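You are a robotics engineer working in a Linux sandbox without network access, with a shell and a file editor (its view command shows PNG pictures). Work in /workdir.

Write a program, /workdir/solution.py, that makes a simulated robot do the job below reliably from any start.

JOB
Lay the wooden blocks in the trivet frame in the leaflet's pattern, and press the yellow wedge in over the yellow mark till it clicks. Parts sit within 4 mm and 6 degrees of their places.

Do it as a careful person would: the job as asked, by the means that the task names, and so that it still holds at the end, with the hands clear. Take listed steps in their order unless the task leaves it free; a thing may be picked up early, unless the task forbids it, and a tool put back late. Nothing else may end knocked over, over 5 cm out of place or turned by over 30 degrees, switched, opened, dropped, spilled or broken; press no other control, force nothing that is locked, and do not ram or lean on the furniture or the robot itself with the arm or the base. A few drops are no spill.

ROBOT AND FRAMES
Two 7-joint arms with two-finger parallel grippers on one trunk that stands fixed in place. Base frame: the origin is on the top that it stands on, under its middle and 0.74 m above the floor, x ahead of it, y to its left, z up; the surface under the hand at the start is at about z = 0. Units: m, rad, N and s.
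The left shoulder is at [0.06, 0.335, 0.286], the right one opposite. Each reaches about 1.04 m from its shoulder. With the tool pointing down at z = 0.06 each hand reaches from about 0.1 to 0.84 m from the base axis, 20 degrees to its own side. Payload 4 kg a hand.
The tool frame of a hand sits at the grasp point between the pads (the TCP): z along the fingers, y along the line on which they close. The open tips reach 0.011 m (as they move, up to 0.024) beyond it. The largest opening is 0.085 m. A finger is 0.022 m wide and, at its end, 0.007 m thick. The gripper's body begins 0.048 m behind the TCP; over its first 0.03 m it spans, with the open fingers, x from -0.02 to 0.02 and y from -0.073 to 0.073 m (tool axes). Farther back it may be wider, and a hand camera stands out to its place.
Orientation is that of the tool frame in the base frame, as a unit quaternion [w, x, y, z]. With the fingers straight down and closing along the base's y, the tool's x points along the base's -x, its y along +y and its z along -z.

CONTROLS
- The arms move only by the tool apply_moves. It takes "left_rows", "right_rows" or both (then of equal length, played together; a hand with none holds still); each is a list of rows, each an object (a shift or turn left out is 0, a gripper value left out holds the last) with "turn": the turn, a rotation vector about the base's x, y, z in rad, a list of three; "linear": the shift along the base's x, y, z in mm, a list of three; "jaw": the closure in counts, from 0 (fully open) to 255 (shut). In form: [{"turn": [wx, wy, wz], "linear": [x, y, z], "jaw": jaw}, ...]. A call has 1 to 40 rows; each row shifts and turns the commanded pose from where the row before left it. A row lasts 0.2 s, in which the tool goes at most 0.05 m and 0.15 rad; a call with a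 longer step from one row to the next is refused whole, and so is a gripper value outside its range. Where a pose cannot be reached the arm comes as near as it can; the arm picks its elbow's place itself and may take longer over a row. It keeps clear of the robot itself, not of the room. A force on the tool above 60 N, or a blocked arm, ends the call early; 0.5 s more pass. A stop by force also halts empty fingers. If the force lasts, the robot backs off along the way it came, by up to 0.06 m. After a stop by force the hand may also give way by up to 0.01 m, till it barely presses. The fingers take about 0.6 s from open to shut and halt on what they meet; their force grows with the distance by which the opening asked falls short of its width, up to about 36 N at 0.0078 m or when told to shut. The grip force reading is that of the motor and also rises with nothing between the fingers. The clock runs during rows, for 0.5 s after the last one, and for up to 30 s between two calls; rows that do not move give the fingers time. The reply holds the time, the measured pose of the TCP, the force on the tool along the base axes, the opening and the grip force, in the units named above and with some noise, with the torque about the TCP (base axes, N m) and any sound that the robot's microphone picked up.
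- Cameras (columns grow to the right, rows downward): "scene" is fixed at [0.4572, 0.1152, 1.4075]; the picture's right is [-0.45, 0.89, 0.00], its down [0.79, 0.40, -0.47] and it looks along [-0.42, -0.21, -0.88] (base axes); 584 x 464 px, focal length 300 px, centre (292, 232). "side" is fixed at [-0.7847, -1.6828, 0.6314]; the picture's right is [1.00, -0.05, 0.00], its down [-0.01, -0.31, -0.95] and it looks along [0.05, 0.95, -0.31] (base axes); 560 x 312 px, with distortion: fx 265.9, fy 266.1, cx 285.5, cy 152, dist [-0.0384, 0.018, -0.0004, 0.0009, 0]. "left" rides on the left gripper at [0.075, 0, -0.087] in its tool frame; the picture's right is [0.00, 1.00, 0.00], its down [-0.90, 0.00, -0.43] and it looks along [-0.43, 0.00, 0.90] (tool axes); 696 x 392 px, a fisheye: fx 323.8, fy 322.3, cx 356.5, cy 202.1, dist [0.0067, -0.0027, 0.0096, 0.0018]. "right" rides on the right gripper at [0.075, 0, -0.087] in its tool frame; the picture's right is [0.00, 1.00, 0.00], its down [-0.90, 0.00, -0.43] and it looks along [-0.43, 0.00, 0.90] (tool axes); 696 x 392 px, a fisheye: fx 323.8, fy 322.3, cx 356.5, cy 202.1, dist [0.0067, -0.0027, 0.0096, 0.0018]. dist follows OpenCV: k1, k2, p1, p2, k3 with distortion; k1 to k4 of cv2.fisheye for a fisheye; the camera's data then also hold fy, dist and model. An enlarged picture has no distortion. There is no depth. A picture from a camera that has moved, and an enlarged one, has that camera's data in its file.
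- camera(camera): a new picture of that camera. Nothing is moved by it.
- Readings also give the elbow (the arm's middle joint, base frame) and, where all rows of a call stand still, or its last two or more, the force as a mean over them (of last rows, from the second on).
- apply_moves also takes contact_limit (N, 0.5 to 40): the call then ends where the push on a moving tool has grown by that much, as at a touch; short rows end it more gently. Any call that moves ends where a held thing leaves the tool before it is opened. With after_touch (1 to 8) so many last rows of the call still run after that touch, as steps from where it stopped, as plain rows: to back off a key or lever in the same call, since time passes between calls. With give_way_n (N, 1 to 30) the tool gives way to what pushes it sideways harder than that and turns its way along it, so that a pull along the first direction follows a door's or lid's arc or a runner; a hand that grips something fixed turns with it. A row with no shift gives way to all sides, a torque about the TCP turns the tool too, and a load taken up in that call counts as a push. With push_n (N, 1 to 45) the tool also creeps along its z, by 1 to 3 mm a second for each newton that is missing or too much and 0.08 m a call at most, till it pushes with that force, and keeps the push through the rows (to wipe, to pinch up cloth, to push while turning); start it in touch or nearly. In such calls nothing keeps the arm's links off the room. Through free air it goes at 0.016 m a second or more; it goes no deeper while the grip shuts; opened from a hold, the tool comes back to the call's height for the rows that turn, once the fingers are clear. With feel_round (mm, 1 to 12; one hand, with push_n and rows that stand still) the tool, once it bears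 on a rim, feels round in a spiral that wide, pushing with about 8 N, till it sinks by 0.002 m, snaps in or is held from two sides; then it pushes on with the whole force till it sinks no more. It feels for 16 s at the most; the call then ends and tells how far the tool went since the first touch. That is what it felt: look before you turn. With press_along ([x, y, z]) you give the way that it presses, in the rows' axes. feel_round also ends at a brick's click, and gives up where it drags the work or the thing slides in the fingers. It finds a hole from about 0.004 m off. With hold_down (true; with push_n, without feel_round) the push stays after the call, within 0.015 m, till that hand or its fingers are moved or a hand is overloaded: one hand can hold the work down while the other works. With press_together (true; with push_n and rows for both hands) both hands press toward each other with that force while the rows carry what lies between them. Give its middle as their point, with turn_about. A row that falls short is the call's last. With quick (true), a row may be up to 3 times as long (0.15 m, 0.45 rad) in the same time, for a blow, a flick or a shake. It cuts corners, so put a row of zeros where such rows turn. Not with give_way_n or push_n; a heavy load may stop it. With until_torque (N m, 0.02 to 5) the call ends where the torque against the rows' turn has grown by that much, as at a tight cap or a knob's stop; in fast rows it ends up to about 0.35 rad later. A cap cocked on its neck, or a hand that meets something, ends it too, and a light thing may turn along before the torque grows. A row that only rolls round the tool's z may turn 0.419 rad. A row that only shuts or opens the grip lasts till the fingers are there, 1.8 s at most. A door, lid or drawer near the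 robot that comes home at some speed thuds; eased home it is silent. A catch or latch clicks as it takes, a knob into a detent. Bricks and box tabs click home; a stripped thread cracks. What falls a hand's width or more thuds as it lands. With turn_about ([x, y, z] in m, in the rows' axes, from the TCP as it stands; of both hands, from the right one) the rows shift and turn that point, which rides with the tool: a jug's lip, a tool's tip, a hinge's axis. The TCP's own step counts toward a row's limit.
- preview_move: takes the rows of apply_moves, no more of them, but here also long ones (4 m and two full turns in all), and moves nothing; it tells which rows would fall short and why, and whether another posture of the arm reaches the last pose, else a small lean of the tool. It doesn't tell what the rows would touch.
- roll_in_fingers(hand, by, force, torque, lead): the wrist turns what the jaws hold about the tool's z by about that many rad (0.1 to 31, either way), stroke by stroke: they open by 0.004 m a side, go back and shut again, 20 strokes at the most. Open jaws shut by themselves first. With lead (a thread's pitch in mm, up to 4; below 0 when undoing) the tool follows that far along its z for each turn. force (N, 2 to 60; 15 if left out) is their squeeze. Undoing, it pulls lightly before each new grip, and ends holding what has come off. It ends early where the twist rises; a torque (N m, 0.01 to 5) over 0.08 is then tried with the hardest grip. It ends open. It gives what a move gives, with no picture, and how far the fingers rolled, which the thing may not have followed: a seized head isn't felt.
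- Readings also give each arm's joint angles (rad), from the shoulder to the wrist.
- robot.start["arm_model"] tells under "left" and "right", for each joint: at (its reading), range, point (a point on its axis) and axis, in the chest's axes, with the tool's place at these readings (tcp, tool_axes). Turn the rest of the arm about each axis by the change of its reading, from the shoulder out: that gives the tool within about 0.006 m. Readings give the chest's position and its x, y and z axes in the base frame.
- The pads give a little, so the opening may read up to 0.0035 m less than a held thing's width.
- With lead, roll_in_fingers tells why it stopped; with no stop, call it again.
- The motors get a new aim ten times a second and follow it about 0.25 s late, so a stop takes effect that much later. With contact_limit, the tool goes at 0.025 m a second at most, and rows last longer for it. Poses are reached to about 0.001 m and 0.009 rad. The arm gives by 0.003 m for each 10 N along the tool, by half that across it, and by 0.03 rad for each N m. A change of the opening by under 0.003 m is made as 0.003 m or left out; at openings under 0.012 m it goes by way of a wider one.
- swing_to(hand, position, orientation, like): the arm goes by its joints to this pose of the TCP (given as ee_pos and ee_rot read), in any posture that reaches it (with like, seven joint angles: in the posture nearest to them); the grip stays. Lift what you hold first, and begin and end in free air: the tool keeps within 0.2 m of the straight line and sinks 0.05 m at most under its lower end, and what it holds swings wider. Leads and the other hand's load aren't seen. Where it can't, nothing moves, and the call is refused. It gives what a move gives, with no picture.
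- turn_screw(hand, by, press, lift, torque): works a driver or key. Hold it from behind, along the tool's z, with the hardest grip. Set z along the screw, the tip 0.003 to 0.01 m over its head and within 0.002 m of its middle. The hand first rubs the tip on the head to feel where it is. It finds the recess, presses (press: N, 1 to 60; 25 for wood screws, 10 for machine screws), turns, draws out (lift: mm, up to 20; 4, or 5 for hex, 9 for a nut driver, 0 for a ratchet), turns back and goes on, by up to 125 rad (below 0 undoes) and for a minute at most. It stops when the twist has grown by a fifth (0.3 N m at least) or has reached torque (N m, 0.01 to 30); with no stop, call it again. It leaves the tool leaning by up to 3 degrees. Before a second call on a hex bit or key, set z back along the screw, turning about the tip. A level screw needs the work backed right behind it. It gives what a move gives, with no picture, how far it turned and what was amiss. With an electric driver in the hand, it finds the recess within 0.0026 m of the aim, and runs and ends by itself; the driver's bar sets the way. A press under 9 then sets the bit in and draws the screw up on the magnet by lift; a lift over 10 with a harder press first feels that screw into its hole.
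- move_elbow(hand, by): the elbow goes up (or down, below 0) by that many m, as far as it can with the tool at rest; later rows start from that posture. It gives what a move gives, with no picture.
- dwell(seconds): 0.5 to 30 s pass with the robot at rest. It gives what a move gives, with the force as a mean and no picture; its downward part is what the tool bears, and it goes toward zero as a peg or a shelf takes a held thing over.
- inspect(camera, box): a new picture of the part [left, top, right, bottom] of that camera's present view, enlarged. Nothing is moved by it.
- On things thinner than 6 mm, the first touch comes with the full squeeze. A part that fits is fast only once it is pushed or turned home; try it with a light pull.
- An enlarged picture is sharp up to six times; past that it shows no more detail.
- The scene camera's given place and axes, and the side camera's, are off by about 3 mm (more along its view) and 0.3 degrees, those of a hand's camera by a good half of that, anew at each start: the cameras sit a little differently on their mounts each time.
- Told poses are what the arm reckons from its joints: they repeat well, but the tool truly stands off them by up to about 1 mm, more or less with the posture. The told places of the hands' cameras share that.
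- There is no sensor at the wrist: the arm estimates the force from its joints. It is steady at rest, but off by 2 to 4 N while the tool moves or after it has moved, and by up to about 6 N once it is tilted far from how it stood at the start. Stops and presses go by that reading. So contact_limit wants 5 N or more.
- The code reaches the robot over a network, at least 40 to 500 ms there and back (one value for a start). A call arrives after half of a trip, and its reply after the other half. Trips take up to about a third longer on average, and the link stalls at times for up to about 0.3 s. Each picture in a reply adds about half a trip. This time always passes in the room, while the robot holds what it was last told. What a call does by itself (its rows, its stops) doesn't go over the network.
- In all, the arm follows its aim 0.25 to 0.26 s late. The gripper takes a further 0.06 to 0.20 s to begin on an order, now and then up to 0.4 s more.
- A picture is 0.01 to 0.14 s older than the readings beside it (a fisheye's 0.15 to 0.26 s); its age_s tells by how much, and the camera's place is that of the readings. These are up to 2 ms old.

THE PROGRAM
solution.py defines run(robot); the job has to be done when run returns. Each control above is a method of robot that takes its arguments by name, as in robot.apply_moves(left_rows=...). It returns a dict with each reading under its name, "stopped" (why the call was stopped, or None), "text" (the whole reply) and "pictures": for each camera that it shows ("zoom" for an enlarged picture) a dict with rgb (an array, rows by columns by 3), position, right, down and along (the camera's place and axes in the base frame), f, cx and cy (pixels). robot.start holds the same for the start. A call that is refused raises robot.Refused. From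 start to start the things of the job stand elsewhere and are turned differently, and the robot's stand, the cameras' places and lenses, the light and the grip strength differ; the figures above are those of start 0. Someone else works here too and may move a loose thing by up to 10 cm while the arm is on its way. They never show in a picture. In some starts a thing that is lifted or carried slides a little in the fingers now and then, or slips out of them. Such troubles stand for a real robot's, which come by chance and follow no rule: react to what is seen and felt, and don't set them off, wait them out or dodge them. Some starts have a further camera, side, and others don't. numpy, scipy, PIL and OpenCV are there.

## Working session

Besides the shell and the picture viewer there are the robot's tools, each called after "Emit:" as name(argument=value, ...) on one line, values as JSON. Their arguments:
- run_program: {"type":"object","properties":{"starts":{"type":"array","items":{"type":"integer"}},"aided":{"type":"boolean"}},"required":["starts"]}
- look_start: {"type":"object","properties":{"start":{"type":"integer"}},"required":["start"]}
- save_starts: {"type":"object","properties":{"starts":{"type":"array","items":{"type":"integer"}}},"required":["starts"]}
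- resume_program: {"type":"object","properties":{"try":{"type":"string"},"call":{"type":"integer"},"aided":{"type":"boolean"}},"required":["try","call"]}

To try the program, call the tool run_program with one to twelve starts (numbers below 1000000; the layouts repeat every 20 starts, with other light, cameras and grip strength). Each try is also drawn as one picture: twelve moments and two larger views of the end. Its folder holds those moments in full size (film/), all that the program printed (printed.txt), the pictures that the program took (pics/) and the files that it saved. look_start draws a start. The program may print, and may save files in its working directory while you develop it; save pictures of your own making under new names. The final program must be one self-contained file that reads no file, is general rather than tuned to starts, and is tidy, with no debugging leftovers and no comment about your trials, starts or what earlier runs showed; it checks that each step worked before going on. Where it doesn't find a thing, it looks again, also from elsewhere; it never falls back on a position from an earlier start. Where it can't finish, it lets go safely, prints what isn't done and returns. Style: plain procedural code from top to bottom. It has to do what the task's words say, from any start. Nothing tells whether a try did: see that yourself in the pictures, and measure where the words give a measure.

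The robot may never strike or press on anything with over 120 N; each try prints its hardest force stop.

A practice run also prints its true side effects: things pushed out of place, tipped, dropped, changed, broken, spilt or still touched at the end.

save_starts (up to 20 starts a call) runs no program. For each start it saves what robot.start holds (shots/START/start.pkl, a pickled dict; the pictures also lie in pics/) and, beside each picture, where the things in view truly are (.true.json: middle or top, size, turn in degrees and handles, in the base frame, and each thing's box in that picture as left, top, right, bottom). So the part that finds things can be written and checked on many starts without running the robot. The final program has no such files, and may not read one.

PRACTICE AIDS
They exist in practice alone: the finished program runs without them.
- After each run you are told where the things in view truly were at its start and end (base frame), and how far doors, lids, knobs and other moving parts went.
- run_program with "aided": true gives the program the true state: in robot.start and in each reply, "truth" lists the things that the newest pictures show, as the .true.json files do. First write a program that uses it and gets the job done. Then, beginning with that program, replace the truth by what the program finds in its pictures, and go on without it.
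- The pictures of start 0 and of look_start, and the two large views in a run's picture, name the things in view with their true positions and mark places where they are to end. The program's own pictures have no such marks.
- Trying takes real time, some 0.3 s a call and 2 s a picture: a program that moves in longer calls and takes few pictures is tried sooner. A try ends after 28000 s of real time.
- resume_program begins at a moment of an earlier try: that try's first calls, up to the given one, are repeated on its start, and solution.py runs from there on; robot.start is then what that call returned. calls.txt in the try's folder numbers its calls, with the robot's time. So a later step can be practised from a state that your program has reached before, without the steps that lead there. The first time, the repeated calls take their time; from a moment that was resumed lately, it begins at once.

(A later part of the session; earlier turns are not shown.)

```bash
cd /workdir; cat src/40_handle.py
```

```text
# ---------------------------------------------------------------- picking up and putting down

HOVER, SHORT = 0.05, 0.0125
LEANS = (0, 0.3, -0.3, 0.5, -0.5, 0.7, -0.7, 0.85, -0.85, 1.0, -1.0)


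def symmetries(kind):
    """The turns that leave a part looking the same."""
    flips = [np.eye(3)] + [rot([np.pi, 0, 0])] * (kind != "wedge")
    return [pose(axes=yawed(k * np.pi / 2) @ flip) for k in range(0, 4, 1 if kind == "square" else 2) for flip in flips]


def backed(T, distance):
    return T @ pose([0, 0, -distance])


def grip_on(part, top, closing, depth, lean=0.0, along=0.0):
    """The tool pose and width for fingers that come from the part's top direction and shut along another."""
    half = HALF[part["kind"]]
    width, z = 2 * abs(closing) @ half, rot(lean * closing) @ -top
    tip = np.array([along, 0, 0]) - z * (abs(top) @ half - depth + 0.011 * np.sin(abs(lean))) / np.cos(lean)
    return part["T"] @ pose(tip - z * fingertip(width), np.column_stack([np.cross(closing, z), closing, z])), width


def grips(part):
    """The ways to take a part from above: tool pose, width and how awkward the hold is."""
    x, y, z = np.eye(3)
    if part["kind"] != "wedge":
        ways = [(s * top, closing, 0.014 if lean else 0.0095, lean, 0, skew)
                for top, closing in itertools.permutations((x, y, z), 2)
                for s in (1, -1) for lean in LEANS for skew in (0, 0.25, -0.25)]
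        if part["kind"] == "long":
            ways += [(s * top, closing, 0.0105, 0, along, 0) for top, closing in ((z, y), (y, z))
                     for s in (1, -1) for along in (0.02, -0.02)]
    elif part["T"][2, 2] > 0.7:
        ways = [(z, y, 0.012 if lean else 0.006, lean, along, 0) for lean in LEANS[:5] for along in (0, 0.025, -0.025)]
    else:
        ways = [(top, closing, depth, lean, along, 0) for lean in LEANS[:3] for along in (0.042, -0.042)
                for top, closing, depth in ((y, z, 0.011), (-y, z, 0.011), (-z, y, 0.015))]
    found = []
    for (top, closing, depth, lean, along, skew), s in itertools.product(ways, (1, -1)):
        if min(part["T"][2, :3] @ top, part["T"][2, :3] @ rot(lean * s * closing) @ top) > 0.5:
            turned = dict(part, T=part["T"] @ pose(axes=rot(skew * top)))
            awkward = abs(lean) + 4 * abs(along) + 10 * abs(skew) + (part["kind"] != "wedge" and not top[2])
            found.append((*grip_on(turned, top, s * closing, depth, lean, along), awkward))
    return sorted(found, key=lambda grip: grip[2])


def lowest(boxes):
    return min(T[2, 3] - abs(T[2, :3]) @ half for T, half in boxes)


def room_at(job, hand, part, T, width):
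    """How far the fingers can open round a part that rests here; zero if the hand cannot get at it."""
    box, above = [part_box(part)], backed(T, HOVER)
    if (all(in_reach(hand, P) for P in (T, above, shifted(T, HOVER * UP)))
            and lowest(carried(T, finger_boxes(width))) > lowest(box) + 0.002):
        for wide in width + np.array([0.018, 0.009, 0.005]):
            stops = (T, wide), (T, width), (backed(T, 0.02), wide), (above, wide)
            if (all(clearance(job, hand, P, w, part, alone=True) > 0 for P, w in stops)
                    and gap(carried(T, finger_boxes(wide)), box) > 0.002):
                return wide
    return 0


def ways_in(job, hand, slot, held):
    """The poses in the frame at which this hand can lay a part that it holds so."""
    ways = []
    for S in symmetries(slot["kind"]):
        T = slot["T"] @ S @ inv(held)
        half = HALF[slot["kind"]]
        reach, wide = (0, 0.02) if slot["kind"] == "wedge" else (half[0] + 2 * SHORT, 2 * half[0] + 0.006)
        stops = [(job["frame"] @ shifted(T, shift), width) for shift, width in
                 (([0, 0, 0], wide), ([SHORT, 0, HOVER], wide), ([reach, 0, 0], 0))]
        if T[2, 2] < -0.98 and abs(T[0, 1]) > 0.98 and all(in_reach(hand, P) and room_gap(job, P, w) > 0.014 for P, w in stops):
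            ways.append(slot["T"] @ S)
    return ways


def slot_for(job, part):
    return next(slot for slot in job["slots"] if not slot["filled"] and (slot["kind"], slot["wood"]) == (part["kind"], part["wood"]))


def best_grip(job, parts, hands=SIDE):
    """The easiest way to take one of these parts, best of all so that it can go straight into its slot."""
    best = dict(cost=np.inf)
    for part, hand in itertools.product(parts, hands):
        doubt = (sum(1 + (tried == hand) for tried, place in job["failures"] if norm(place - part["T"][:3, 3]) < 0.02)
                 + 2 * max(0.8 - part["quality"], 0) + 5 * max(-0.05 - SIDE[hand] * part["T"][1, 3], 0)
                 + 0.4 * (hand != job["busy"]))
        for T, width, awkward in grips(part):
            cost = doubt + 2 * awkward + 0.1 * norm(turn_between(job["aim"][hand], T)) + 0.3 * norm((T - job["aim"][hand])[:3, 3])
            wide = cost < best["cost"] and room_at(job, hand, part, T, width)
            if wide:
                if part["kind"] == "wedge" and part["T"][2, 2] < 0.7:
                    held = inv(grip_on(part, UP, np.eye(3)[1], 0.006)[0]) @ part["T"]
                    direct = ways_in(job, other(hand), slot_for(job, part), held)
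                else:
                    direct = ways_in(job, hand, slot_for(job, part), inv(T) @ part["T"])
                cost += 3 * (not direct) + 60 * (width + 0.018 - wide)
                if cost < best["cost"]:
                    best = dict(cost=cost, part=part, hand=hand, T=T, width=width, wide=wide, direct=bool(direct))
    return best if "part" in best else None


def use(job, hand):
    """Makes room for this hand."""
    park(job, other(hand))
    if abs(np.array(job["now"][hand + "_joint angles"]) - joints(hand, job["aim"][hand]))[2] > 0.6 and not job["held"][hand]:
        park(job, hand)
    job["busy"] = hand


def examine(job, hand, part, above, wide):
    """Measures a part's pose from two close views, the last from the pose above it. Tells whether it is there."""
    steps = [(0.13, 0), (0.08, 0)] * (part["kind"] == "wedge") + [(0.05, 0), (0, 0.06), (0, -0.06), (-0.05, 0)]
    aside = [above @ pose([x, y, -0.01]) for x, y in steps]
    aside = [T for T in aside if in_reach(hand, T) and clearance(job, hand, T, OPEN) > 0.005]
    views = [look(job, hand, part["T"][:3, 3], HALF[part["kind"]][0] + 0.03)
             for T in aside[:1] + [above] if travel(job, hand, T, wide)]
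    if not views:
        return False
    near = [part_box(each) for each in job["parts"] if each is not part and norm((each["T"] - part["T"])[:3, 3]) < 0.1]
    T, quality = settle(views, part["kind"], part["T"], 32, near + ground_boxes(job))
    debug("examine", part["kind"], part["wood"], hand, T[:3, 3], T[2, :3], quality, (T - part["T"])[:3, 3] * 1000, T=T, guess=part["T"])  # DEBUG
    if quality < (0.45 if part["kind"] == "wedge" else 0.55):
        job["phantoms"].append(part["T"])
        return False
    part.update(T=T, quality=quality)
    if part["kind"] == "wedge" or any(norm((T - place)[:3, 3]) < 0.01 for place, _ in job["colours"]):
        return True
    colour = colour_at(job, views, patch(T, HALF[part["kind"]]))
    off = unlike(colour)
    debug("colour", colour, np.array(list(off.values())))  # DEBUG
    if off[part["wood"]] > min(off.values()) + 0.3:
        job["colours"].append((T, colour))
        return False
    return True


def look_closer(job, part):
    """Examines a part for which no grip is known. Tells whether it is there."""
    place = part["T"][:3, 3]
    hand = "left" if place[1] > 0 else "right"
    use(job, hand)
    for back, facing in itertools.product((0, 0.04, 0.08), np.radians([-90, -135, -45, 180, 0, 135, 45, 90])):
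        T = downward(place + 0.1 * UP, SIDE[hand] * facing) @ pose([-back, 0, 0])
        if in_reach(hand, T) and clearance(job, hand, T, OPEN) > 0.003:
            return examine(job, hand, part, T, OPEN)
    return True


def drag_free(job, part):
    """Draws a part that the fingers cannot get round a little way into the open, with the shut tips on its top."""
    top = patch(part["T"], HALF[part["kind"]]).mean(0)
    hand, things = "left" if top[1] > 0 else "right", thing_boxes(job, part)
    use(job, hand)
    shifts = [yawed(angle) @ [0.025, 0, 0] for angle in np.arange(12) * np.pi / 6]

    def room(shift):
        moved = pose(part["T"][:3, 3] + shift + 0.004 * UP, part["T"][:3, :3])
        return gap([(moved, HALF[part["kind"]] * [1, 1, 0.3])], things) + (best_grip(job, [dict(part, T=shifted(part["T"], shift))]) is not None) * 0.01

    shift = max(shifts, key=room)
    for lean, angle, facing in itertools.product((0, 0.3, 0.55), np.arange(8) * np.pi / 4, np.arange(4) * np.pi / 2):
        T = backed(downward(top, facing, yawed(angle) @ [lean, 0, 0]), fingertip(0))
        above = shifted(T, 0.03 * UP)
        if all(in_reach(hand, P) and clearance(job, hand, P, 0, part) > 0 for P in (shifted(T, 0.003 * UP), above)):
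            if travel(job, hand, above, 0):
                move(job, hand, [shifted(T, -0.006 * UP)], 0.003, contact_limit=6)
                move(job, hand, [shifted(job["aim"][hand], shift - 0.002 * UP)], 0.004)
                move(job, hand, [shifted(job["aim"][hand], HOVER * UP)], 0.015)
                debug("dragged", shift, lean)  # DEBUG
            return


def holds(job, hand):
    """Whether the fingers are still shut on their part; forgets the part if not."""
    held = job["held"][hand]
    if held and not -0.005 < opening(job, hand) - held["width"] < 0.002:
        debug("lost", hand, opening(job, hand))  # DEBUG
        job["held"][hand] = None
    return job["held"][hand] is not None


def close_on(job, hand, part, T, width, wide):
    """Goes in on a part from just above and grips it. Backs out again if that fails."""
    if move(job, hand, [T], 0.01, jaw_for(wide), contact_limit=8) or norm((tool(job, hand) - T)[:3, 3]) < 0.002:
        set_jaw(job, hand, 0)
        held = inv(tool(job, hand)) @ part["T"]
        across = held[:3, np.argmax(abs(held[1, :3]))]
        held = pose(held[:3, 3] * [1, 0, 1], rot(np.cross(across, [0, np.sign(across[1]), 0])) @ held[:3, :3])
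        job["held"][hand] = dict(part, T=held, width=width)
        debug("grip", opening(job, hand), (tool(job, hand) - T)[:3, 3] * 1000)  # DEBUG
        if holds(job, hand):
            return True
        job["phantoms"].append(part["T"])
        set_jaw(job, hand, wide)
    move(job, hand, [backed(T, HOVER)], 0.02)
    return False


def pick(job, parts):
    """Takes up one of these parts. Returns the hand that holds it, or None."""
    grip = best_grip(job, parts)
    for _ in range(3):
        if not grip:
            return None
        hand, part = grip["hand"], grip["part"]
        debug("plan", hand, part["kind"], part["wood"], grip["cost"], grip["direct"], grip["T"][:3, 2])  # DEBUG
        use(job, hand)
        job["failures"].append((hand, part["T"][:3, 3]))
        if not examine(job, hand, part, backed(grip["T"], HOVER), grip["wide"]):
            return None
        job["failures"].pop()
        grip = best_grip(job, [part], [hand])
        if grip:
            break
        grip = best_grip(job, parts)
    else:
        return None
    T = grip["T"]
    if not travel(job, hand, backed(T, HOVER), grip["wide"]) or not close_on(job, hand, part, T, grip["width"], grip["wide"]):
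        job["failures"].append((hand, part["T"][:3, 3]))
        return None
    job["parts"] = [each for each in job["parts"] if each is not part]
    move(job, hand, [shifted(T, 0.01 * UP)], 0.006) and move(job, hand, [shifted(T, HOVER * UP)], 0.02)
    return hand if holds(job, hand) else None


def see_held(job, hand, view):
    """Measures how the part sits in the fingers, where it may have slid. Tells whether it was seen there."""
    held, axes = job["held"][hand], view["tool"][:3, :3]
    guess, sigma = view["tool"] @ held["T"], [0.001, 0.0003, 0.0005, 0.005, 0.03, 0.005]
    slides = [-z * UP + x * axes[:, 0] for x, z in ((0, 0.003), (0, 0.0055), (0, 0.008), (0.005, 0), (-0.005, 0))]
    turns = [pose(axes=rot([0, angle, 0])) for angle in (0.2, -0.2)] * (held["kind"] == "wedge")
    others = [shifted(guess, slide) for slide in slides] + [view["tool"] @ turn @ held["T"] for turn in turns]
    T, quality = best_fit([view], held["kind"], [guess], sigma, reaches=REACHES[1:], A=axes)
    slid, better = best_fit([view], held["kind"], others, sigma, reaches=REACHES[1:], A=axes)
    debug("slid", better - quality, (inv(view["tool"]) @ slid - held["T"])[:3, 3] * 1000, np.degrees(turn_between(held["T"], inv(view["tool"]) @ slid))[1])  # DEBUG
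    if better > quality + 0.08:
        T, quality = slid, better
    debug("held", quality, (inv(view["tool"]) @ T - held["T"])[:3, 3] * 1000, np.degrees(turn_between(held["T"], inv(view["tool"]) @ T)), T=T)  # DEBUG
    if quality > 0.5:
        held["T"] = inv(view["tool"]) @ T
    return quality > 0.5


def let_go(job, hand, room):
    held = job["held"][hand]
    set_jaw(job, hand, held["width"] + room)
    job["held"][hand] = None
    return dict(held, T=tool(job, hand) @ held["T"])


def eased(part, held):
    """A resting part tipped on to an edge, as far as is needed to keep the hand that holds it off the board."""
    lean = lean_and_facing(part["T"] @ inv(held["T"]))[0]
    T = pose(part["T"][:3, 3], rot(-lean * max(1 - 0.6 / (norm(lean) + 1e-9), 0)) @ part["T"][:3, :3])
    return dict(part, T=shifted(T, (lowest([part_box(part)]) - lowest([(T, HALF[part["kind"]])])) * UP))


def free_places(job, hand):
    """Poses in which the held part can be let go on a free spot of the board, the most useful first."""
    held = job["held"][hand]
    level = np.array(job["level"])
    spots = {tuple(np.round((0.4 * (a + b) + 0.2 * level.mean(0))[:2] / 0.02)) for a in level for b in level}
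    middle = np.array([0.36, job["frame"][1, 3] / 2])
    up = -held["T"][2, :3]
    flat = up[2] > 0.5 or (up[2] < -0.5 and held["kind"] != "wedge")
    axis = 2 if flat else np.argmax(abs(up))
    resting = np.eye(3)[np.roll([0, 1, 2], 2 - axis)] * [[1], [np.sign(up[axis])], [np.sign(up[axis])]]
    height = BOARD + HALF[held["kind"]][axis]
    things, second_best = thing_boxes(job), []
    for spot in sorted(0.02 * np.array(list(spots)), key=lambda spot: norm(spot - middle)):
        for angle in np.arange(8) * np.pi / 4:
            part = dict(held, T=pose([*spot, height], yawed(angle) @ resting))
            put = eased(part, held)
            if gap([part_box(part)], things) > 0.025 and room_at(job, hand, put, put["T"] @ inv(held["T"]), held["width"]):
                grip = best_grip(job, [part])
                if grip and (grip["direct"] or not flat):
                    yield put["T"]
                    things.append(part_box(part))
                else:
                    second_best.append(put["T"])
        if len(second_best) > 20:
            break
    yield from second_best[:3]


def put_aside(job, hand):
    """Sets the held part down flat on the board, where it can be taken up in a better way."""
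    for place in itertools.islice(free_places(job, hand), 4):
        if travel(job, hand, shifted(place, HOVER * UP) @ inv(job["held"][hand]["T"])) and holds(job, hand):
            see_held(job, hand, look(job, hand))
            T = place @ inv(job["held"][hand]["T"])
            if move(job, hand, [shifted(T, 0.01 * UP)], 0.01, contact_limit=8):
                move(job, hand, [shifted(T, -0.002 * UP)], 0.003, contact_limit=6)
            if holds(job, hand) and (tool(job, hand) - T)[2, 3] < 0.009:
                job["parts"].append(let_go(job, hand, 0.012))
                debug("aside", job["parts"][-1]["T"][:3, 3])  # DEBUG
                return move(job, hand, [backed(job["aim"][hand], HOVER)], 0.015)
            move(job, hand, [shifted(T, HOVER * UP)], 0.015)
        if not holds(job, hand):
            break
    return False


def set_down(job, hand):
    """Frees a hand of its part: on a free spot if there is one, else on whatever lies below."""
    if holds(job, hand) and not put_aside(job, hand) and holds(job, hand):
        here = job["aim"][hand]
        move(job, hand, [shifted(here, (0.02 - here[2, 3]) * UP)], 0.004, contact_limit=6)
        if holds(job, hand):
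            job["parts"].append(let_go(job, hand, 0.008))
        move(job, hand, [here], 0.015)


def hand_over(job, giver):
    """Turns the wedge a quarter round its length by passing it to the other hand. Tells whether it did."""
    taker, held = other(giver), job["held"][giver]
    x, y, z = np.eye(3)
    lying = abs(held["T"][1, 2]) > 0.7
    top, closing, depth = (z, y, 0.006) if lying else (y, z, 0.011)
    along = -0.02 * np.sign(inv(held["T"])[0, 3])
    toward_giver, toward_taker = unit([0, SIDE[giver], 1]), unit([0, SIDE[taker], 1])
    back = -np.sign(held["T"][2, :3] @ closing) * closing
    axes = (np.column_stack([np.cross(toward_giver, toward_taker), toward_giver, toward_taker])
            @ np.array([np.cross(back, top), back, top]))
    for place, s in itertools.product(([0.38, 0, 0.085], [0.38, 0.08, 0.085], [0.38, -0.08, 0.085], [0.32, 0, 0.1]), (1, -1)):
        part = dict(held, T=pose(place, axes))
        offer, (T, width) = part["T"] @ inv(held["T"]), grip_on(part, top, s * closing, depth, 0, along)
        if all(in_reach(hand, P) and in_reach(hand, backed(P, 0.07)) and clearance(job, hand, P, 0.04, alone=True) > 0
               for hand, P in ((giver, offer), (taker, T))) and (T[:3, 0] @ part["T"][:3, 0]) * along > 0:
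            break
    else:
        return False
    if not (travel(job, giver, offer) and holds(job, giver) and travel(job, taker, backed(T, HOVER), width + 0.02)):
        return False
    guess = tool(job, giver) @ held["T"]
    fingers = carried(tool(job, giver), finger_boxes(held["width"]), 0.002)
    views = [look(job, taker)]
    part["T"], quality = best_fit(views, "wedge", [guess], [0.002] * 3 + [0.02, 0.1, 0.1], fingers)
    debug("offer", quality, (part["T"] - guess)[:3, 3] * 1000, np.degrees(turn_between(guess, part["T"])), T=part["T"])  # DEBUG
    T, width = grip_on(part, top, s * closing, depth, 0, along)
    if quality < 0.5 or not (move(job, taker, [backed(T, HOVER / 2)], 0.015) and close_on(job, taker, part, T, width, width + 0.02)):
        park(job, taker)
        return False
    let_go(job, giver, 0.014)
    move(job, giver, [backed(job["aim"][giver], 0.07)], 0.015)
    use(job, taker)
    return True
```

```bash
cd /workdir; cat src/50_lay.py
```

```text
# ---------------------------------------------------------------- laying

def see_frame(job, view, boxes):
    """Measures the frame's pose anew from close by. Tells whether it is where it was thought to be."""
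    T, quality = best_fit([view], "frame", [job["frame"]], [0.005, 0.005, 0.0005, 0.003, 0.003, 0.1],
                          boxes + laid_boxes(job, job["frame"]))
    debug("frame", quality, (T - job["frame"])[:3, 3] * 1000, np.degrees(turn_between(job["frame"], T)), T=T)  # DEBUG
    if quality > 0.5:
        job["frame"] = T
    return quality > 0.5


def set_in(job, hand, slot):
    """Sets the held part down in the frame, a block a finger's thickness short of its place. Tells whether it did."""
    held, is_wedge = job["held"][hand], slot["kind"] == "wedge"
    short, aside = (0, 0) if is_wedge else (SHORT, -0.007)
    ways = ways_in(job, hand, slot, held["T"])
    place = min(ways, key=lambda P: abs(joints(hand, job["frame"] @ P @ inv(held["T"]))[6] - job["now"][hand + "_joint angles"][6]))

    def tool_at(y, z):
        return job["frame"] @ shifted(place, [short, y, z]) @ inv(held["T"])

    if not (travel(job, hand, tool_at(aside, HOVER)) and holds(job, hand)):
        return False
    view = look(job, hand)
    if not see_held(job, hand, view) or not see_frame(job, view, [(view["tool"] @ held["T"], HALF[held["kind"]] + 0.001)]):
        return False
    depth = (job["frame"] @ place)[2, 3] + HALF[held["kind"]][2] - lowest(carried(tool_at(0, 0), finger_boxes(held["width"])))
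    low = depth - 0.0005 if is_wedge else max(0.001, depth - 0.006)
    if is_wedge:
        stops = [(0, low)]
    elif slot["row"] < ROWS - 1:
        stops = [(aside, low), (0.0005, low)]
    else:
        stops = [(aside, WALL + 0.005), (0.0015, WALL + 0.005), (0.0005, WALL + 0.004), (0.0005, low)]
    down = move(job, hand, [tool_at(aside, 0.028)], 0.015, still=1) and move(job, hand, [tool_at(*stop) for stop in stops], 0.004, still=1, contact_limit=7)
    left = (tool(job, hand) - tool_at(*stops[-1]))[:3, 3]
    debug("down", depth * 1000, down, left @ job["frame"][:3, :3] * 1000)  # DEBUG
    if not holds(job, hand):
        return False
    if left[2] > (0.005 if is_wedge else 0.003) or norm(left) > 0.007:
        move(job, hand, [tool_at(aside, HOVER)], 0.015)
        return False
    let_go(job, hand, 0.006)
    return move(job, hand, [shifted(job["aim"][hand], (depth + 0.007) * UP)], 0.01)


def fingertips_at(job, hand, point, across):
    """The tool pose, turned least from the present one, with the shut tips at a point of the frame and shutting along a way."""
    poses = [job["frame"] @ downward(point + fingertip(0) * UP, heading(across) + s * np.pi / 2) for s in (1, -1)]
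    return min(poses, key=lambda T: norm(turn_between(job["aim"][hand], T)) + 10 * (not in_reach(hand, T, 0.1)))


def push(job, hand, end, way, distance):
    """Slides a part with the side of the shut fingers, which begin that far before the point where they end."""
    T = fingertips_at(job, hand, end - FINGER * way - 0.005 * UP, way)
    way = job["frame"][:3, :3] @ way
    start = shifted(T, -(distance + 0.005) * way)
    if not in_reach(hand, start, 0.1) or room_gap(job, start, 0) < 0.008:
        return False
    if opening(job, hand) > 0.005:
        move(job, hand, [shifted(start, 0.018 * UP)], 0.02, 255, still=3)
    else:
        travel(job, hand, shifted(start, 0.018 * UP))
    done = move(job, hand, [start, T], 0.004, still=1, contact_limit=8)
    debug("push", done, (tool(job, hand) - T)[:3, 3] @ job["frame"][:3, :3] * 1000, opening(job, hand))  # DEBUG
    clear = shifted(job["aim"][hand], -0.002 * way)
    return move(job, hand, [clear, shifted(clear, 0.015 * UP)], 0.008) and done


def locate(job, view, slot):
    """The pose, in the frame, of the block at a slot, told by the colour of its top. None if no block is there."""
    half, step = HALF[slot["kind"]], 0.0005
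    grid = step * np.stack(np.meshgrid(np.arange(-100, 101), np.arange(-60, 61), 0, indexing="ij"), -1)[:, :, 0]
    colour = colour_at(job, [view], patch(job["frame"] @ shifted(slot["T"], [0.005, 0, 0]), half * [0.7, 0.8, 1]))
    sizes = [2 * np.round((half[1::-1] + band) / step - 0.5).astype(int) + 1 for band in (-0.002, 0, 0.002)]
    best, best_score = None, 0.2
    for angle in np.radians(np.arange(-12, 13)):
        T = slot["T"] @ pose(axes=yawed(angle))
        off = tones(view, at(job["frame"] @ T, grid + half * UP)) - job["grey"][view["name"]] - colour
        likeness = np.exp(-((off / (0.15 * norm(colour[:2]) + np.array([0.12, 0.15, 0.4]))) ** 2).sum(-1))
        sums = [cv2.boxFilter(likeness, -1, size.tolist(), normalize=False) for size in sizes]
        inner, outer = np.diff(sums, axis=0) / np.diff(np.prod(sizes, 1))[:, None, None]
        score = (inner - outer) * (abs(grid - [0.005, 0, 0]) < [0.012, 0.009, 1]).all(-1)
        if score.max() > best_score:
            best, best_score = T @ pose(grid.reshape(-1, 3)[score.argmax()]), score.max()
    debug("slot", best_score, colour, *([] if best is None else [(best - slot["T"])[:2, 3] * 1000, np.degrees(heading(best[:3, 0]))]), T=None if best is None else job["frame"] @ best)  # DEBUG
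    return best if unlike(colour)[slot["wood"]] < 5 else None


def see_slot(job, hand, slot):
    """The pose, in the frame, of the part at a slot as seen from above it; None if it is not there."""
    above = fingertips_at(job, hand, slot["T"][:3, 3] + [0, 0, 0.011 + HOVER], np.eye(3)[0])
    travel(job, hand, above)
    view = look(job, hand)
    if not see_frame(job, view, [(job["frame"] @ slot["T"], HALF[slot["kind"]] + 0.002)]):
        return None
    if slot["kind"] != "wedge":
        return locate(job, view, slot)
    T, quality = best_fit([view], "wedge", [job["frame"] @ shifted(slot["T"], z * UP) for z in (0, 0.003, 0.006)],
                          [0.003, 0.003, 0.002, 0.05, 0.05, 0.05], laid_boxes(job, job["frame"]), REACHES[2:])
    T = inv(job["frame"]) @ T
    debug("slot", quality, (T - slot["T"])[:3, 3] * 1000, np.degrees(turn_between(slot["T"], T)), T=job["frame"] @ T)  # DEBUG
    return T if quality > 0.4 else None


def bring_home(job, hand, slot, off):
    """Pushes a block that lies this far off its place home, and corrects it till it is seen there."""
    x, y, z = np.eye(3)
    half, middle = HALF[slot["kind"]], slot["T"][:3, 3]
    for attempt in range(5):
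        if off[0] > 0.0018 or slot["row"] == ROWS - 1:
            beyond = 0.002 if attempt else 0.0005
            push(job, hand, middle + half * (x + z) + off * y - beyond * x, -x, off[0] + beyond)
        else:
            push(job, hand, middle + half * (z - y) + off * x + 0.001 * y, y, max(-off[1], 0) + 0.003)
        T = see_slot(job, hand, slot)
        if T is None:
            return False
        off, turn = T[:3, 3] - middle, abs(heading(T[:3, 0]))
        if abs(off[:2]).max() < 0.0018 + 0.0004 * attempt and turn < np.radians(2.5 + 0.5 * attempt):
            return True
    return False


def clicked(job):
    return any(sound in job["now"]["text"] for sound in ("snap", "click"))


def press(job, hand, point):
    """Presses down on a point of the frame with the shut fingers, harder step by step. Tells whether it clicked."""
    top = fingertips_at(job, hand, point, np.eye(3)[0])
    if not travel(job, hand, shifted(top, 0.02 * UP)):
        return False
    idle = job["now"][hand + "_contact_force"][2]
    move(job, hand, [shifted(top, -0.002 * UP)], 0.003, contact_limit=8)
    for _ in range(9):
        debug("press", (tool(job, hand) - top)[2, 3] * 1000, job["now"][hand + "_contact_force"], clicked(job))  # DEBUG
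        if clicked(job) or job["now"][hand + "_contact_force"][2] - idle > 38 or (top - tool(job, hand))[2, 3] > 0.008:
            break
        move(job, hand, [shifted(job["aim"][hand], -0.003 * UP)], 0.001, still=2)
    done = clicked(job)
    move(job, hand, [shifted(top, 0.02 * UP)], 0.004)
    return done


def press_wedge(job, hand, slot):
    """Presses the wedge in till it clicks. An end that rests on the frame's wall is nudged off it first."""
    x, y, z = np.eye(3)
    top = slot["T"][:3, 3] + HALF["wedge"][2] * z
    set_jaw(job, hand, 0)
    for attempt in range(5):
        T = see_slot(job, hand, slot)
        if T is None:
            return False
        slope = T[2, 0] / T[1, 0]
        if abs(slope) > 0.025 and attempt < 3:
            ends = [np.sign(slope)]
        elif press(job, hand, top + 0.002 * x):
            return True
        else:
            ends = [1, -1]
        for s in ends:
            push(job, hand, top + 0.006 * x + s * (HALF["wedge"][0] - 0.0015) * y + 0.005 * z, -s * y, 0.006 * (1 + attempt))
    return False


def make_fast(job, hand, slot, off):
    return press_wedge(job, hand, slot) if slot["kind"] == "wedge" else bring_home(job, hand, slot, off)


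def lies_near(job, part, slot):
    """Whether a part lies flat in the frame and so near a slot that suits it that it can be pushed home."""
    T = inv(job["frame"] @ slot["T"]) @ part["T"]
    turn = min((turn_between(S, T) for S in symmetries(part["kind"])), key=norm)
    return slot_for(job, part) is slot and np.all(abs(np.r_[T[:3, 3], turn]) < [0.014, 0.009, 0.007, 0.1, 0.1, 0.2])


def in_the_way(job):
    """The parts that lie in the frame or stick up close to it."""
    zones = [span((-x, x), (-y, y), (z, 0.1)) for (x, y), z in ((INSIDE, 0), (OUTSIDE + 0.012, 0.019))]
    return [part for part in job["parts"] if gap([part_box(part)], carried(job["frame"], zones)) < 0]


def fetch(job, slot):
    """Takes up a part for this slot or one that is in the way of that. Returns the hand that holds it, or None."""
    wanted = in_the_way(job) or [part for part in job["parts"] if slot_for(job, part) is slot]
    if not wanted or not (best_grip(job, wanted) or all(look_closer(job, part) for part in wanted)):
        return None
    if best_grip(job, wanted):
        return pick(job, wanted)
    near = [part for part in job["parts"] if any(0 < norm((part["T"] - each["T"])[:3, 3]) < 0.15 for each in wanted)]
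    blocking = [part for part in near if best_grip(dict(job, parts=[each for each in job["parts"] if each is not part]), wanted)]
    if best_grip(job, blocking):
        return pick(job, blocking)
    drag_free(job, wanted[0])
    return None


def lay(job, hand, slot):
    """Takes what a hand holds one step on: into its slot, to the other hand or aside. Tells whether that went well."""
    if slot_for(job, job["held"][hand]) is not slot:
        return put_aside(job, hand)
    if slot["kind"] == "wedge" and job["held"][hand]["T"][2, 2] > -0.5:
        return hand_over(job, hand)
    if not ways_in(job, hand, slot, job["held"][hand]["T"]):
        return put_aside(job, hand)
    slot["filled"] = set_in(job, hand, slot) and make_fast(job, hand, slot, np.array([SHORT, 0, 0]))
    return slot["filled"]


def fill(job, slot):
    """Gets the right part into a slot. After any mishap it frees its hands and looks over the table again."""
    for _ in range(14):
        debug_save(job)  # DEBUG
        there = [part for part in job["parts"] if lies_near(job, part, slot)]
        if slot["kind"] == "wedge" and not job["parts"] and not any(job["held"].values()):
            there = [dict(T=job["frame"] @ slot["T"])]
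        if there:
            hand = "left" if there[0]["T"][1, 3] > 0 else "right"
            use(job, hand)
            job["parts"] = [part for part in job["parts"] if part is not there[0]]
            went_well = slot["filled"] = make_fast(job, hand, slot, (inv(job["frame"]) @ there[0]["T"] - slot["T"])[:3, 3])
        else:
            hand = next((hand for hand in SIDE if holds(job, hand)), None) or fetch(job, slot)
            went_well = hand and lay(job, hand, slot)
        if slot["filled"]:
            return
        if not went_well:
            debug("FAILED step")  # DEBUG
            for hand in SIDE:
                set_down(job, hand)
            survey(job)
    raise RuntimeError(f"the {slot['wood']} {slot['kind']} could not be put in its place")


def begin(job):
    if debug_resume(job): return  # DEBUG
    get_ready(job)
    survey(job)


def run(robot):
    job = dict(robot=robot, now=robot.start, lens=robot.start["pictures"], aim={}, busy=None, held=dict.fromkeys(SIDE),
               offset={hand: np.zeros(3) for hand in SIDE}, grey={}, slots=[], parts=[], frame=None, level=[], leaflet=[],
               failures=[], phantoms=[], colours=[], wall=[])
    debug_start(job)  # DEBUG
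    try:
        begin(job)
        for slot in job["slots"]:
            if not slot["filled"]:
                fill(job, slot)
    except (RuntimeError, robot.Refused) as trouble:
        left = [f"{slot['wood']} {slot['kind']}" for slot in job["slots"] if not slot["filled"]]
        print(f"Not finished: {trouble}. Still to be laid: {', '.join(left) or 'everything'}.")
        job["aim"] = {hand: tool(job, hand) for hand in SIDE}
    for hand in SIDE:
        set_down(job, hand)
        park(job, hand)
    debug_end(job)  # DEBUG
```

```bash
cd /workdir; cat src/30_find.py
```

```text
# ---------------------------------------------------------------- finding things

PITCH = 0.002
GRID = np.stack(np.meshgrid(np.arange(0, 0.6, PITCH), np.arange(-0.7, 0.6, PITCH), 0.02, indexing="ij"), -1)[:, :, 0]
REACHES = [0.006, 0.004, 0.003, 0.002, 0.0015, 0.001, 0.0008]
FREE, FLAT = [0.01, 0.01, 0.002, 0.3, 0.3, 0.3], [0.01, 0.01, 0.002, 1e-4, 1e-4, 0.3]
UPRIGHT = [0.02, 0.02, 0.02, 0.03, 0.03, 0.03]
TAPER = np.array([[-0.004, -0.011], [0.004, -0.011], [0.007, -0.004], [0.007, 0.011], [-0.007, 0.011], [-0.007, -0.004]])
WOODS = dict(maple=(1.5, 1.27, 0.88), cherry=(0.95, 0.39, 0.25), walnut=(0.42, 0.31, 0.26))
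TONES = np.array([[1, 0, 0], [-1, 1, 1], [0, -1, 0]], np.float32)
DOUBTFUL, ABSENT = 2.8, 6.0
PRINT_SCALE, EASEL_TILT = 0.447, np.radians(60)


def ring_edges(half, z, normals):
    """The four edges of a level rectangle; normals gives an edge's faces from its outward direction."""
    size = np.r_[half, 0]
    return [((out - np.cross(UP, out)) * size + z * UP, (out + np.cross(UP, out)) * size + z * UP, *normals(out))
            for out in np.array([[1, 0, 0], [0, 1, 0], [-1, 0, 0], [0, -1, 0]])]


def frame_edges():
    x, y = INSIDE - [MARK, 0]
    return (ring_edges(OUTSIDE, WALL, lambda out: (UP, out)) + ring_edges(OUTSIDE, -0.006, lambda out: (-UP, out))
            + ring_edges(INSIDE, WALL, lambda out: (UP, -out)) + ring_edges(INSIDE, 0, lambda out: (-out, -out))
            + [([x, -y, 0], [x, y, 0], UP, UP)])


SHAPE = dict(long=outline(box_edges(HALF["long"]), 0.003, 0.001), square=outline(box_edges(HALF["square"]), 0.003, 0.001),
             wedge=outline(prism(2 * HALF["wedge"][0], TAPER), 0.003, 0.0005),
             frame=outline(frame_edges(), 0.005, 0.0005),
             panel=outline(ring_edges(PRINT_SCALE * OUTSIDE, 0, lambda out: (UP, -UP)), 0.003))


def tones(view, points):
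    """The colours at these places as redness, yellowness and lightness, on a log scale."""
    return np.log(sample(view, project(view, points)) + 5) @ TONES


def yellowness(colours):
    return colours[..., 1] - 1.2 * abs(colours[..., 0])


def unlike(colour):
    """How far a colour lies from that of each wood, allowing for shade and glare."""
    shade, glare = np.meshgrid(np.linspace(-1, 1, 41), np.linspace(0, 1, 41))
    found = {}
    for wood, rgb in WOODS.items():
        light = (np.exp(shade)[..., None] * rgb) ** 2.2 + glare[..., None] ** 2.2
        off = (np.log(light) / 2.2 @ TONES - colour) / [0.07, 0.06, 0.1]
        found[wood] = np.sqrt(np.min((off ** 2).sum(-1) + (shade / 0.35) ** 2 + (glare / 0.4) ** 2))
    return found


def table_end(view):
    """How far to the left the table's wood reaches."""
    strip = np.stack(np.meshgrid(np.arange(0.2, 0.45, 0.01), np.arange(0.48, 0.85, 0.004), 0, indexing="ij"), -1)[:, :, 0]
    warmth = np.ma.median(np.ma.array(tones(view, strip)[..., :2].sum(-1), mask=~in_sight(view, strip)), 0)
    return strip[0, np.argmin(warmth[6:] - warmth[:-6]), 1]


def board_grey(views):
    """A camera's rendering of the grey board, the commonest colour in the middle of the table."""
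    middle = GRID[(abs(GRID[..., 0] - 0.33) < 0.11) & (abs(GRID[..., 1]) < 0.25)][::7]
    seen = np.vstack([tones(view, middle)[in_sight(view, middle)] for view in views])
    return np.median(seen[norm(seen[:, :2] - np.median(seen[:, :2], 0), axis=1) < 0.08], 0)


def colour_at(job, views, points):
    seen = np.vstack([tones(view, points)[in_sight(view, points)] - job["grey"][view["name"]] for view in views])
    return np.median(seen, 0) if len(seen) else np.zeros(3)


def table_map(job, views, lift=0.0):
    """The table from above, each spot taken mainly from the views most nearly over it."""
    total, weight, plane = 0, 1e-9, GRID + lift * UP
    for view in views:
        inward = ndimage.distance_transform_edt(in_sight(view, plane))
        slant = norm(plane[..., :2] - view["eye"][:2], axis=2) / view["eye"][2]
        share = (np.minimum(inward / 15, 1) * np.exp(-10 * slant))[..., None]
        total, weight = total + share * (tones(view, plane) - job["grey"][view["name"]]), weight + share
    return (total / weight).astype(np.float32)


def matches(image, half, angles, count):
    """Where a rectangle differs most from what lies on each of its sides: row, column and angle, the best first."""
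    rows, columns = image.shape[:2]
    size, (long, short) = int(np.hypot(rows, columns)), np.round(half[:2] / PITCH).astype(int)
    scores, add_up = [], np.ones((1, 3))
    for angle in angles:
        M = cv2.getRotationMatrix2D((columns / 2, rows / 2), -float(angle), 1)
        M[:, 2] += (size - columns) / 2, (size - rows) / 2
        turned = cv2.warpAffine(image, M, (size, size))
        end, side = cv2.blur(turned, (2 * short - 3, 3)), cv2.blur(turned, (3, 2 * long - 3))
        steps = [cv2.transform((np.roll(strip, s * (far - 3), axis) - np.roll(strip, s * (far + 3), axis)) ** 2, add_up) ** 0.5
                 for strip, far, axis in ((end, long, 0), (side, short, 1)) for s in (-1, 1)]
        mean, square = (cv2.blur(power, (2 * short - 3, 2 * long - 3)) for power in (turned, turned ** 2))
        score = 1 / sum(1 / (step + 0.01) for step in steps) / np.sqrt(abs(cv2.transform(square - mean ** 2, add_up)) + 0.01)
        scores.append(cv2.warpAffine(score, M, (columns, rows), flags=cv2.INTER_LINEAR | cv2.WARP_INVERSE_MAP))
    best, angle = np.max(scores, 0), np.radians(angles)[np.argmax(scores, 0)]
    peaks = sorted(np.argwhere(best == ndimage.maximum_filter(best, 15)), key=lambda peak: -best[tuple(peak)])
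    return [(i, j, angle[i, j]) for i, j in peaks[:count]]


def guesses_on_table(image, kind, count):
    angles = np.arange(0, 90 if kind == "square" else 180, 10)
    return [pose(GRID[i, j], yawed(angle)) for i, j, angle in matches(image, HALF[kind], angles, count)]


def views_of(views, T, count=3):
    """The views that show a place best, all from one camera."""
    around = at(T, 0.015 * np.r_[np.eye(3), -np.eye(3)])
    showing = sorted((view for view in views if in_sight(view, around).mean() > 0.8),
                     key=lambda view: norm(view["eye"] - T[:3, 3]))
    cameras = [[view for view in showing if view["name"] == hand][:count] for hand in SIDE]
    return max(cameras, key=lambda mine: sum(norm(view["eye"] - T[:3, 3]) ** -4 for view in mine[:2]))


def best_fit(views, kind, guesses, sigma, boxes=(), reaches=REACHES, **options):
    return max((fit(views, SHAPE[kind], T, reaches, sigma, boxes, **options) for T in guesses), key=lambda result: result[1])


def settle(views, kind, T, tries, solids):
    """A part's pose near a guess and outside these boxes: lying flat if that fits as well as any, else leaning."""
    def best_of(guesses, sigma):
        fits = [fit(views, SHAPE[kind], guess, REACHES, sigma, solids) for guess in guesses]
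        return max(((P, share + 20 * min(gap([(P, HALF[kind])], solids) + 0.003, 0)) for P, share in fits),
                   key=lambda result: result[1])

    rng, level = np.random.default_rng(0), pose(T[:3, 3], yawed(heading(T[:3, 0])))
    toward_eye = (views[0]["eye"] - T[:3, 3]) / (views[0]["eye"][2] - T[2, 3]) - UP
    shifts = [np.zeros(3), 0.008 * toward_eye, 0.016 * toward_eye + 0.002 * UP, -0.009 * UP, 0.009 * (toward_eye + UP)]
    rolls = [pose(axes=rot([k * np.pi / 2, 0, 0])) for k in range(4 if kind == "wedge" else 1)]
    flat, quality = best_of([shifted(level, shift) @ roll for shift in shifts for roll in rolls], FLAT)
    if not 0.25 < quality < 0.78:
        return flat, quality
    guesses = [T, flat]
    for k in range(tries):
        side = rot(np.pi / 2 * np.eye(3)[k // 2 % 2]) if k % 2 and kind != "wedge" else np.eye(3)
        turn = rot(rng.normal(size=3) * ([0.3, 0.1, 0.05] if kind == "wedge" else [0.25, 0.25, 0.15]))
        guesses.append(shifted(flat, rng.normal(size=3) * 0.003 + shifts[k // 4 % 2]) @ pose(axes=turn @ side))
    leaning, better = best_of(guesses, FREE)
    return (leaning, better - 0.07) if better - 0.07 > quality else (flat, quality)


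def patch(T, half):
    """Points on the face of a box that looks up most."""
    axis = np.argmax(abs(T[2, :3]))
    spots = np.array(list(itertools.product(np.linspace(-0.6, 0.6, 5), repeat=2)))
    return at(T, np.insert(spots, axis, np.sign(T[2, axis]), 1) * half)


def slot_at(row, column, cells, wood):
    middle = [-INSIDE[0] + CELL * (column + cells / 2), INSIDE[1] - CELL * (row + 0.5), HALF["long"][2]]
    return dict(kind="long" if cells == 2 else "square", wood=wood, T=pose(middle), row=row, filled=False)


def read_panel(job, views, T):
    """The blocks' places in the order of laying, from the picture of the trivet from above. Empty if it is unclear."""
    def printed(x, y, half):
        return colour_at(job, views, patch(T @ pose([PRINT_SCALE * x, PRINT_SCALE * y, 0]), PRINT_SCALE * np.r_[half, 0]))

    cells = np.array([[printed(*slot_at(row, column, 1, None)["T"][:2, 3], [0.012, 0.012]) for column in range(COLUMNS)]
                      for row in range(ROWS)])
    red, light = [(c - c.min()) / (np.ptp(c) + 1e-6) for c in (cells[..., 0], cells[..., 2])]
    woods = np.where(light > 0.7, "maple", np.where(red > 0.55, "cherry", "walnut"))
    spread = max(norm(cells[woods == wood] - np.median(cells[woods == wood], 0), axis=1).max() for wood in set(woods.flat))
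    if len(set(woods.flat)) < 3 or spread > 0.3 * np.ptp(cells[..., 2]):
        return []
    if yellowness(printed(INSIDE[0] - MARK / 2, 0, [0.004, 0.05])) < yellowness(cells).max():
        return []
    slots = []
    for row in range(ROWS):
        column = 0
        while column < COLUMNS:
            size = 2 if column + 1 < COLUMNS and woods[row, column] == woods[row, column + 1] else 1
            slots.append(slot_at(row, column, size, str(woods[row, column])))
            column += size
    return slots + [dict(kind="wedge", wood="yellow", row=None, filled=False,
                         T=pose([INSIDE[0] - MARK / 2, 0, HALF["wedge"][2]], yawed(np.pi / 2)))]


def find_panels(views):
    """Poses of dark upright rectangles on the leaflet that stands behind the board, the clearest first."""
    slope = np.array([np.cos(EASEL_TILT), 0, np.sin(EASEL_TILT)])
    axes = np.column_stack([[0, -1, 0], slope, np.cross([0, -1, 0], slope)])
    across, up = np.meshgrid(np.arange(-0.45, 0.45, PITCH), np.arange(-0.06, 0.3, PITCH), indexing="ij")
    found = []
    for view, foot in itertools.product(views, (0.49, 0.55)):
        sheet = at(pose([foot, 0, 0], axes), np.stack([across, up, 0 * up], -1))
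        for i, j, _ in matches(tones(view, sheet) * in_sight(view, sheet)[..., None], PRINT_SCALE * OUTSIDE, [0], 4):
            T, quality = best_fit([view], "panel", [pose(sheet[i, j], axes)], UPRIGHT)
            if quality > 0.6 and in_sight(view, at(T, SHAPE["panel"]["points"])).all():
                found.append((quality, T))
    return [T for _, T in sorted(found, key=lambda result: -result[0])]


def read_leaflet(job, views):
    """Reads the pattern from close by and notes where the leaflet stands. Tells whether it could."""
    for guess in find_panels(views)[:4]:
        hand = "left" if guess[1, 3] > 0 else "right"
        park(job, other(hand))
        if travel(job, hand, downward(guess[:3, 3] + [-0.22, 0, 0.2], -SIDE[hand] * np.pi / 2)):
            view = look(job, hand, guess[:3, 3], 0.08)
            guesses = [shifted(guess, shift) for shift in 0.008 * np.r_[np.eye(3), -np.eye(3)]]
            T, quality = best_fit([view], "panel", guesses, [0.02] * 3 + [0.1] * 3, reaches=[0.012, 0.009, *REACHES])
            job["slots"] = read_panel(job, [view], T) if quality > 0.75 else []
            if job["slots"]:
                job["leaflet"] = carried(T, [span((-0.39, 0.07), (-0.08, 0.27), (-0.2, 0.002))])
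                return True
    return False


def laid_boxes(job, frame):
    return [(frame @ slot["T"], HALF[slot["kind"]]) for slot in job["slots"] if slot["filled"]]


def ground_boxes(job):
    """What a loose part cannot lie in: the table, the frame's floor and the laid blocks."""
    x, y = OUTSIDE
    floor = carried(job["frame"], [span((-x, x), (-y, y), (-0.1, 0)), span((-1, 1), (-1, 1), (-0.1, -0.02))])
    return floor + laid_boxes(job, job["frame"])


def find_frame(job, views, bars):
    """Finds the frame from the yellow bar that is its mark."""
    guesses = [bar @ pose(axes=yawed(side * np.pi / 2)) @ pose([MARK / 2 - INSIDE[0], 0, 0]) for bar in bars for side in (1, -1)]
    best = 0.5
    for guess in guesses + [job["frame"]] * (job["frame"] is not None):
        near = views_of(views, guess, 4)
        T, _ = fit(near, SHAPE["frame"], guess, [0.01, 0.008], [0.02, 0.02, 0.001, 1e-4, 1e-4, 0.3], laid_boxes(job, guess))
        T, quality = best_fit(near, "frame", [T], [0.01, 0.01, 0.002, 0.003, 0.003, 0.3], laid_boxes(job, T))
        if quality > best:
            job["frame"], best = T, quality
    return best > 0.5


def misfit(part, slot):
    """How unlikely it is that a thing that was seen is the part for this place."""
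    if part["kind"] != slot["kind"]:
        return 100
    off = 0 if part["kind"] == "wedge" else 2 * part["unlike"][slot["wood"]] - 1.5 * min(part["unlike"].values())
    return off + 8 * max(0.9 - part["quality"], 0)


def yellow_bars(colours, count):
    return guesses_on_table(np.dstack([np.clip(yellowness(colours), 0, 0.7)] * 3), "wedge", count)


def guesses_in(colours, lift, counts):
    """Kinds and poses of what may be parts in a map of the table at this height."""
    contrast = colours * np.array([1.5, 1.5, 1], np.float32)
    guesses = [("wedge", T) for T in yellow_bars(colours, counts[0])]
    guesses += [(kind, T) for kind, count in zip(("long", "square"), counts[1:]) for T in guesses_on_table(contrast, kind, count)]
    return [(kind, shifted(T, lift * UP)) for kind, T in guesses]


def on_mark(job, T):
    T = inv(job["frame"]) @ T
    return abs(T[0, 3] - INSIDE[0] + MARK / 2) < 0.012 and abs(T[1, 3]) < 0.02 and abs(T[1, 0]) > 0.98


def try_guesses(job, views, guesses, seen, daylight, credit):
    """Adds to the things seen those guesses that have a part's colour, fitted to the views."""
    solids = ground_boxes(job)
    for kind, guess in guesses:
        near = views_of(views, guess)
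        taken = job["leaflet"] + solids + [part_box(part) for part in seen if part["quality"] > 0.72]
        if not near or gap([(guess, np.full(3, 0.001))], taken) < 0:
            continue
        red, yellow, _ = colour = colour_at(job, near, patch(guess, 0.7 * HALF[kind]))
        if red < -0.13 or yellow < -0.1 or (yellowness(colour) > 0.4) != (kind == "wedge"):
            continue
        T, quality = settle(near, kind, guess, 8, solids)
        if quality < 0.38 or gap([(T, HALF[kind])], job["leaflet"]) < -0.003 or (kind == "wedge" and on_mark(job, T)):
            continue
        shade = daylight[tuple(np.round((guess[:2, 3] - GRID[0, 0, :2]) / PITCH).astype(int))]
        colours = [colour_at(job, near, patch(T, HALF[kind])) - [0, 0, 0.6 * shade]]
        colours += [known for place, known in job["colours"] if norm((T - place)[:3, 3]) < 0.01]
        off = unlike(colours[-1])
        twins = [job["frame"] @ slot["T"] for slot in job["slots"] if slot["filled"] and slot["wood"] == min(off, key=off.get)]
        doubt = 0.17 * sum(norm((T - place)[:2, 3]) < 0.015 for place in job["phantoms"] + twins)
        seen.append(dict(kind=kind, T=T, quality=quality + credit - doubt, unlike=off))


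def name_parts(job, seen):
    """Chooses among the things seen the parts that are still needed. Returns the worst misfit."""
    parts, needs = [], [slot for slot in job["slots"] if not slot["filled"]]
    for part in sorted(seen, key=lambda part: -part["quality"] - 0.1 * (part["kind"] != "square")):
        if gap([part_box(part)], [part_box(known) for known in parts]) > -0.006:
            parts.append(part)
    cost = np.array([[misfit(part, slot) for part in parts] + [ABSENT] * len(needs) for slot in needs])
    pairs = linear_sum_assignment(cost)
    job["parts"] = [dict(parts[j], wood=needs[i]["wood"]) for i, j in zip(*pairs) if j < len(parts)]
    return cost[pairs].max()


def find_things(job, views):
    """Finds the frame and the loose parts, also on top of the laid ones. Returns the worst misfit."""
    colours, seen = table_map(job, views), []
    if not find_frame(job, views, yellow_bars(colours, 4)):
        return ABSENT
    outside = (abs(at(inv(job["frame"]), GRID)[..., :2]) - OUTSIDE).max(-1)
    lightness = np.clip(128 + 60 * colours[..., 2] * (outside > 0), 0, 255).astype(np.uint8)
    daylight = (cv2.medianBlur(lightness, 51) - 128.0) / 60
    try_guesses(job, views, [(part["kind"], part["T"]) for part in job["parts"] if part["quality"] > 0.72], seen, daylight, 0.06)
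    try_guesses(job, views, guesses_in(colours, 0, (4, 22, 40)), seen, daylight, 0)
    if name_parts(job, seen) > DOUBTFUL:
        for lift in (0.015, 0.031):
            raised = table_map(job, views, lift + 0.006) * (outside < 0.05)[..., None]
            try_guesses(job, views, guesses_in(raised, lift, (2, 12, 16)), seen, daylight, -0.1)
    return name_parts(job, seen)


def survey(job):
    """Looks over the table, from lower down and elsewhere while something is missing."""
    views = []
    for stops, x, height, limit in (((0.46, 0.33, 0.19, 0.05), 0.31, 0.31, DOUBTFUL),
                                    ((0.5, 0.39, 0.28, 0.17, 0.06), 0.37, 0.2, ABSENT),
                                    ((0.23, 0.13, 0.03), 0.25, 0.2, ABSENT)):
        views += sweep(job, stops, x, height)
        for hand in SIDE:
            if hand not in job["grey"]:
                job["grey"][hand] = board_grey([view for view in views if view["name"] == hand])
        if (job["slots"] or read_leaflet(job, views)) and find_things(job, views) < limit:
            break
    else:
        job["phantoms"], job["colours"] = [], []
    if not job["slots"] or job["frame"] is None:
        raise RuntimeError("the leaflet's pattern or the frame was not found")
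    job["level"] += [T[:3, 3] for T in [job["frame"]] + [part["T"] for part in job["parts"]]
                     if T[2, 2] > 0.99 and abs(T[2, 3] - job["frame"][2, 3] - 0.002) < 0.004]
    debug("survey", len(views), len(job["parts"]), job["frame"][:3, 3], parts=job["parts"], frame=job["frame"], slots=job["slots"])  # DEBUG
```

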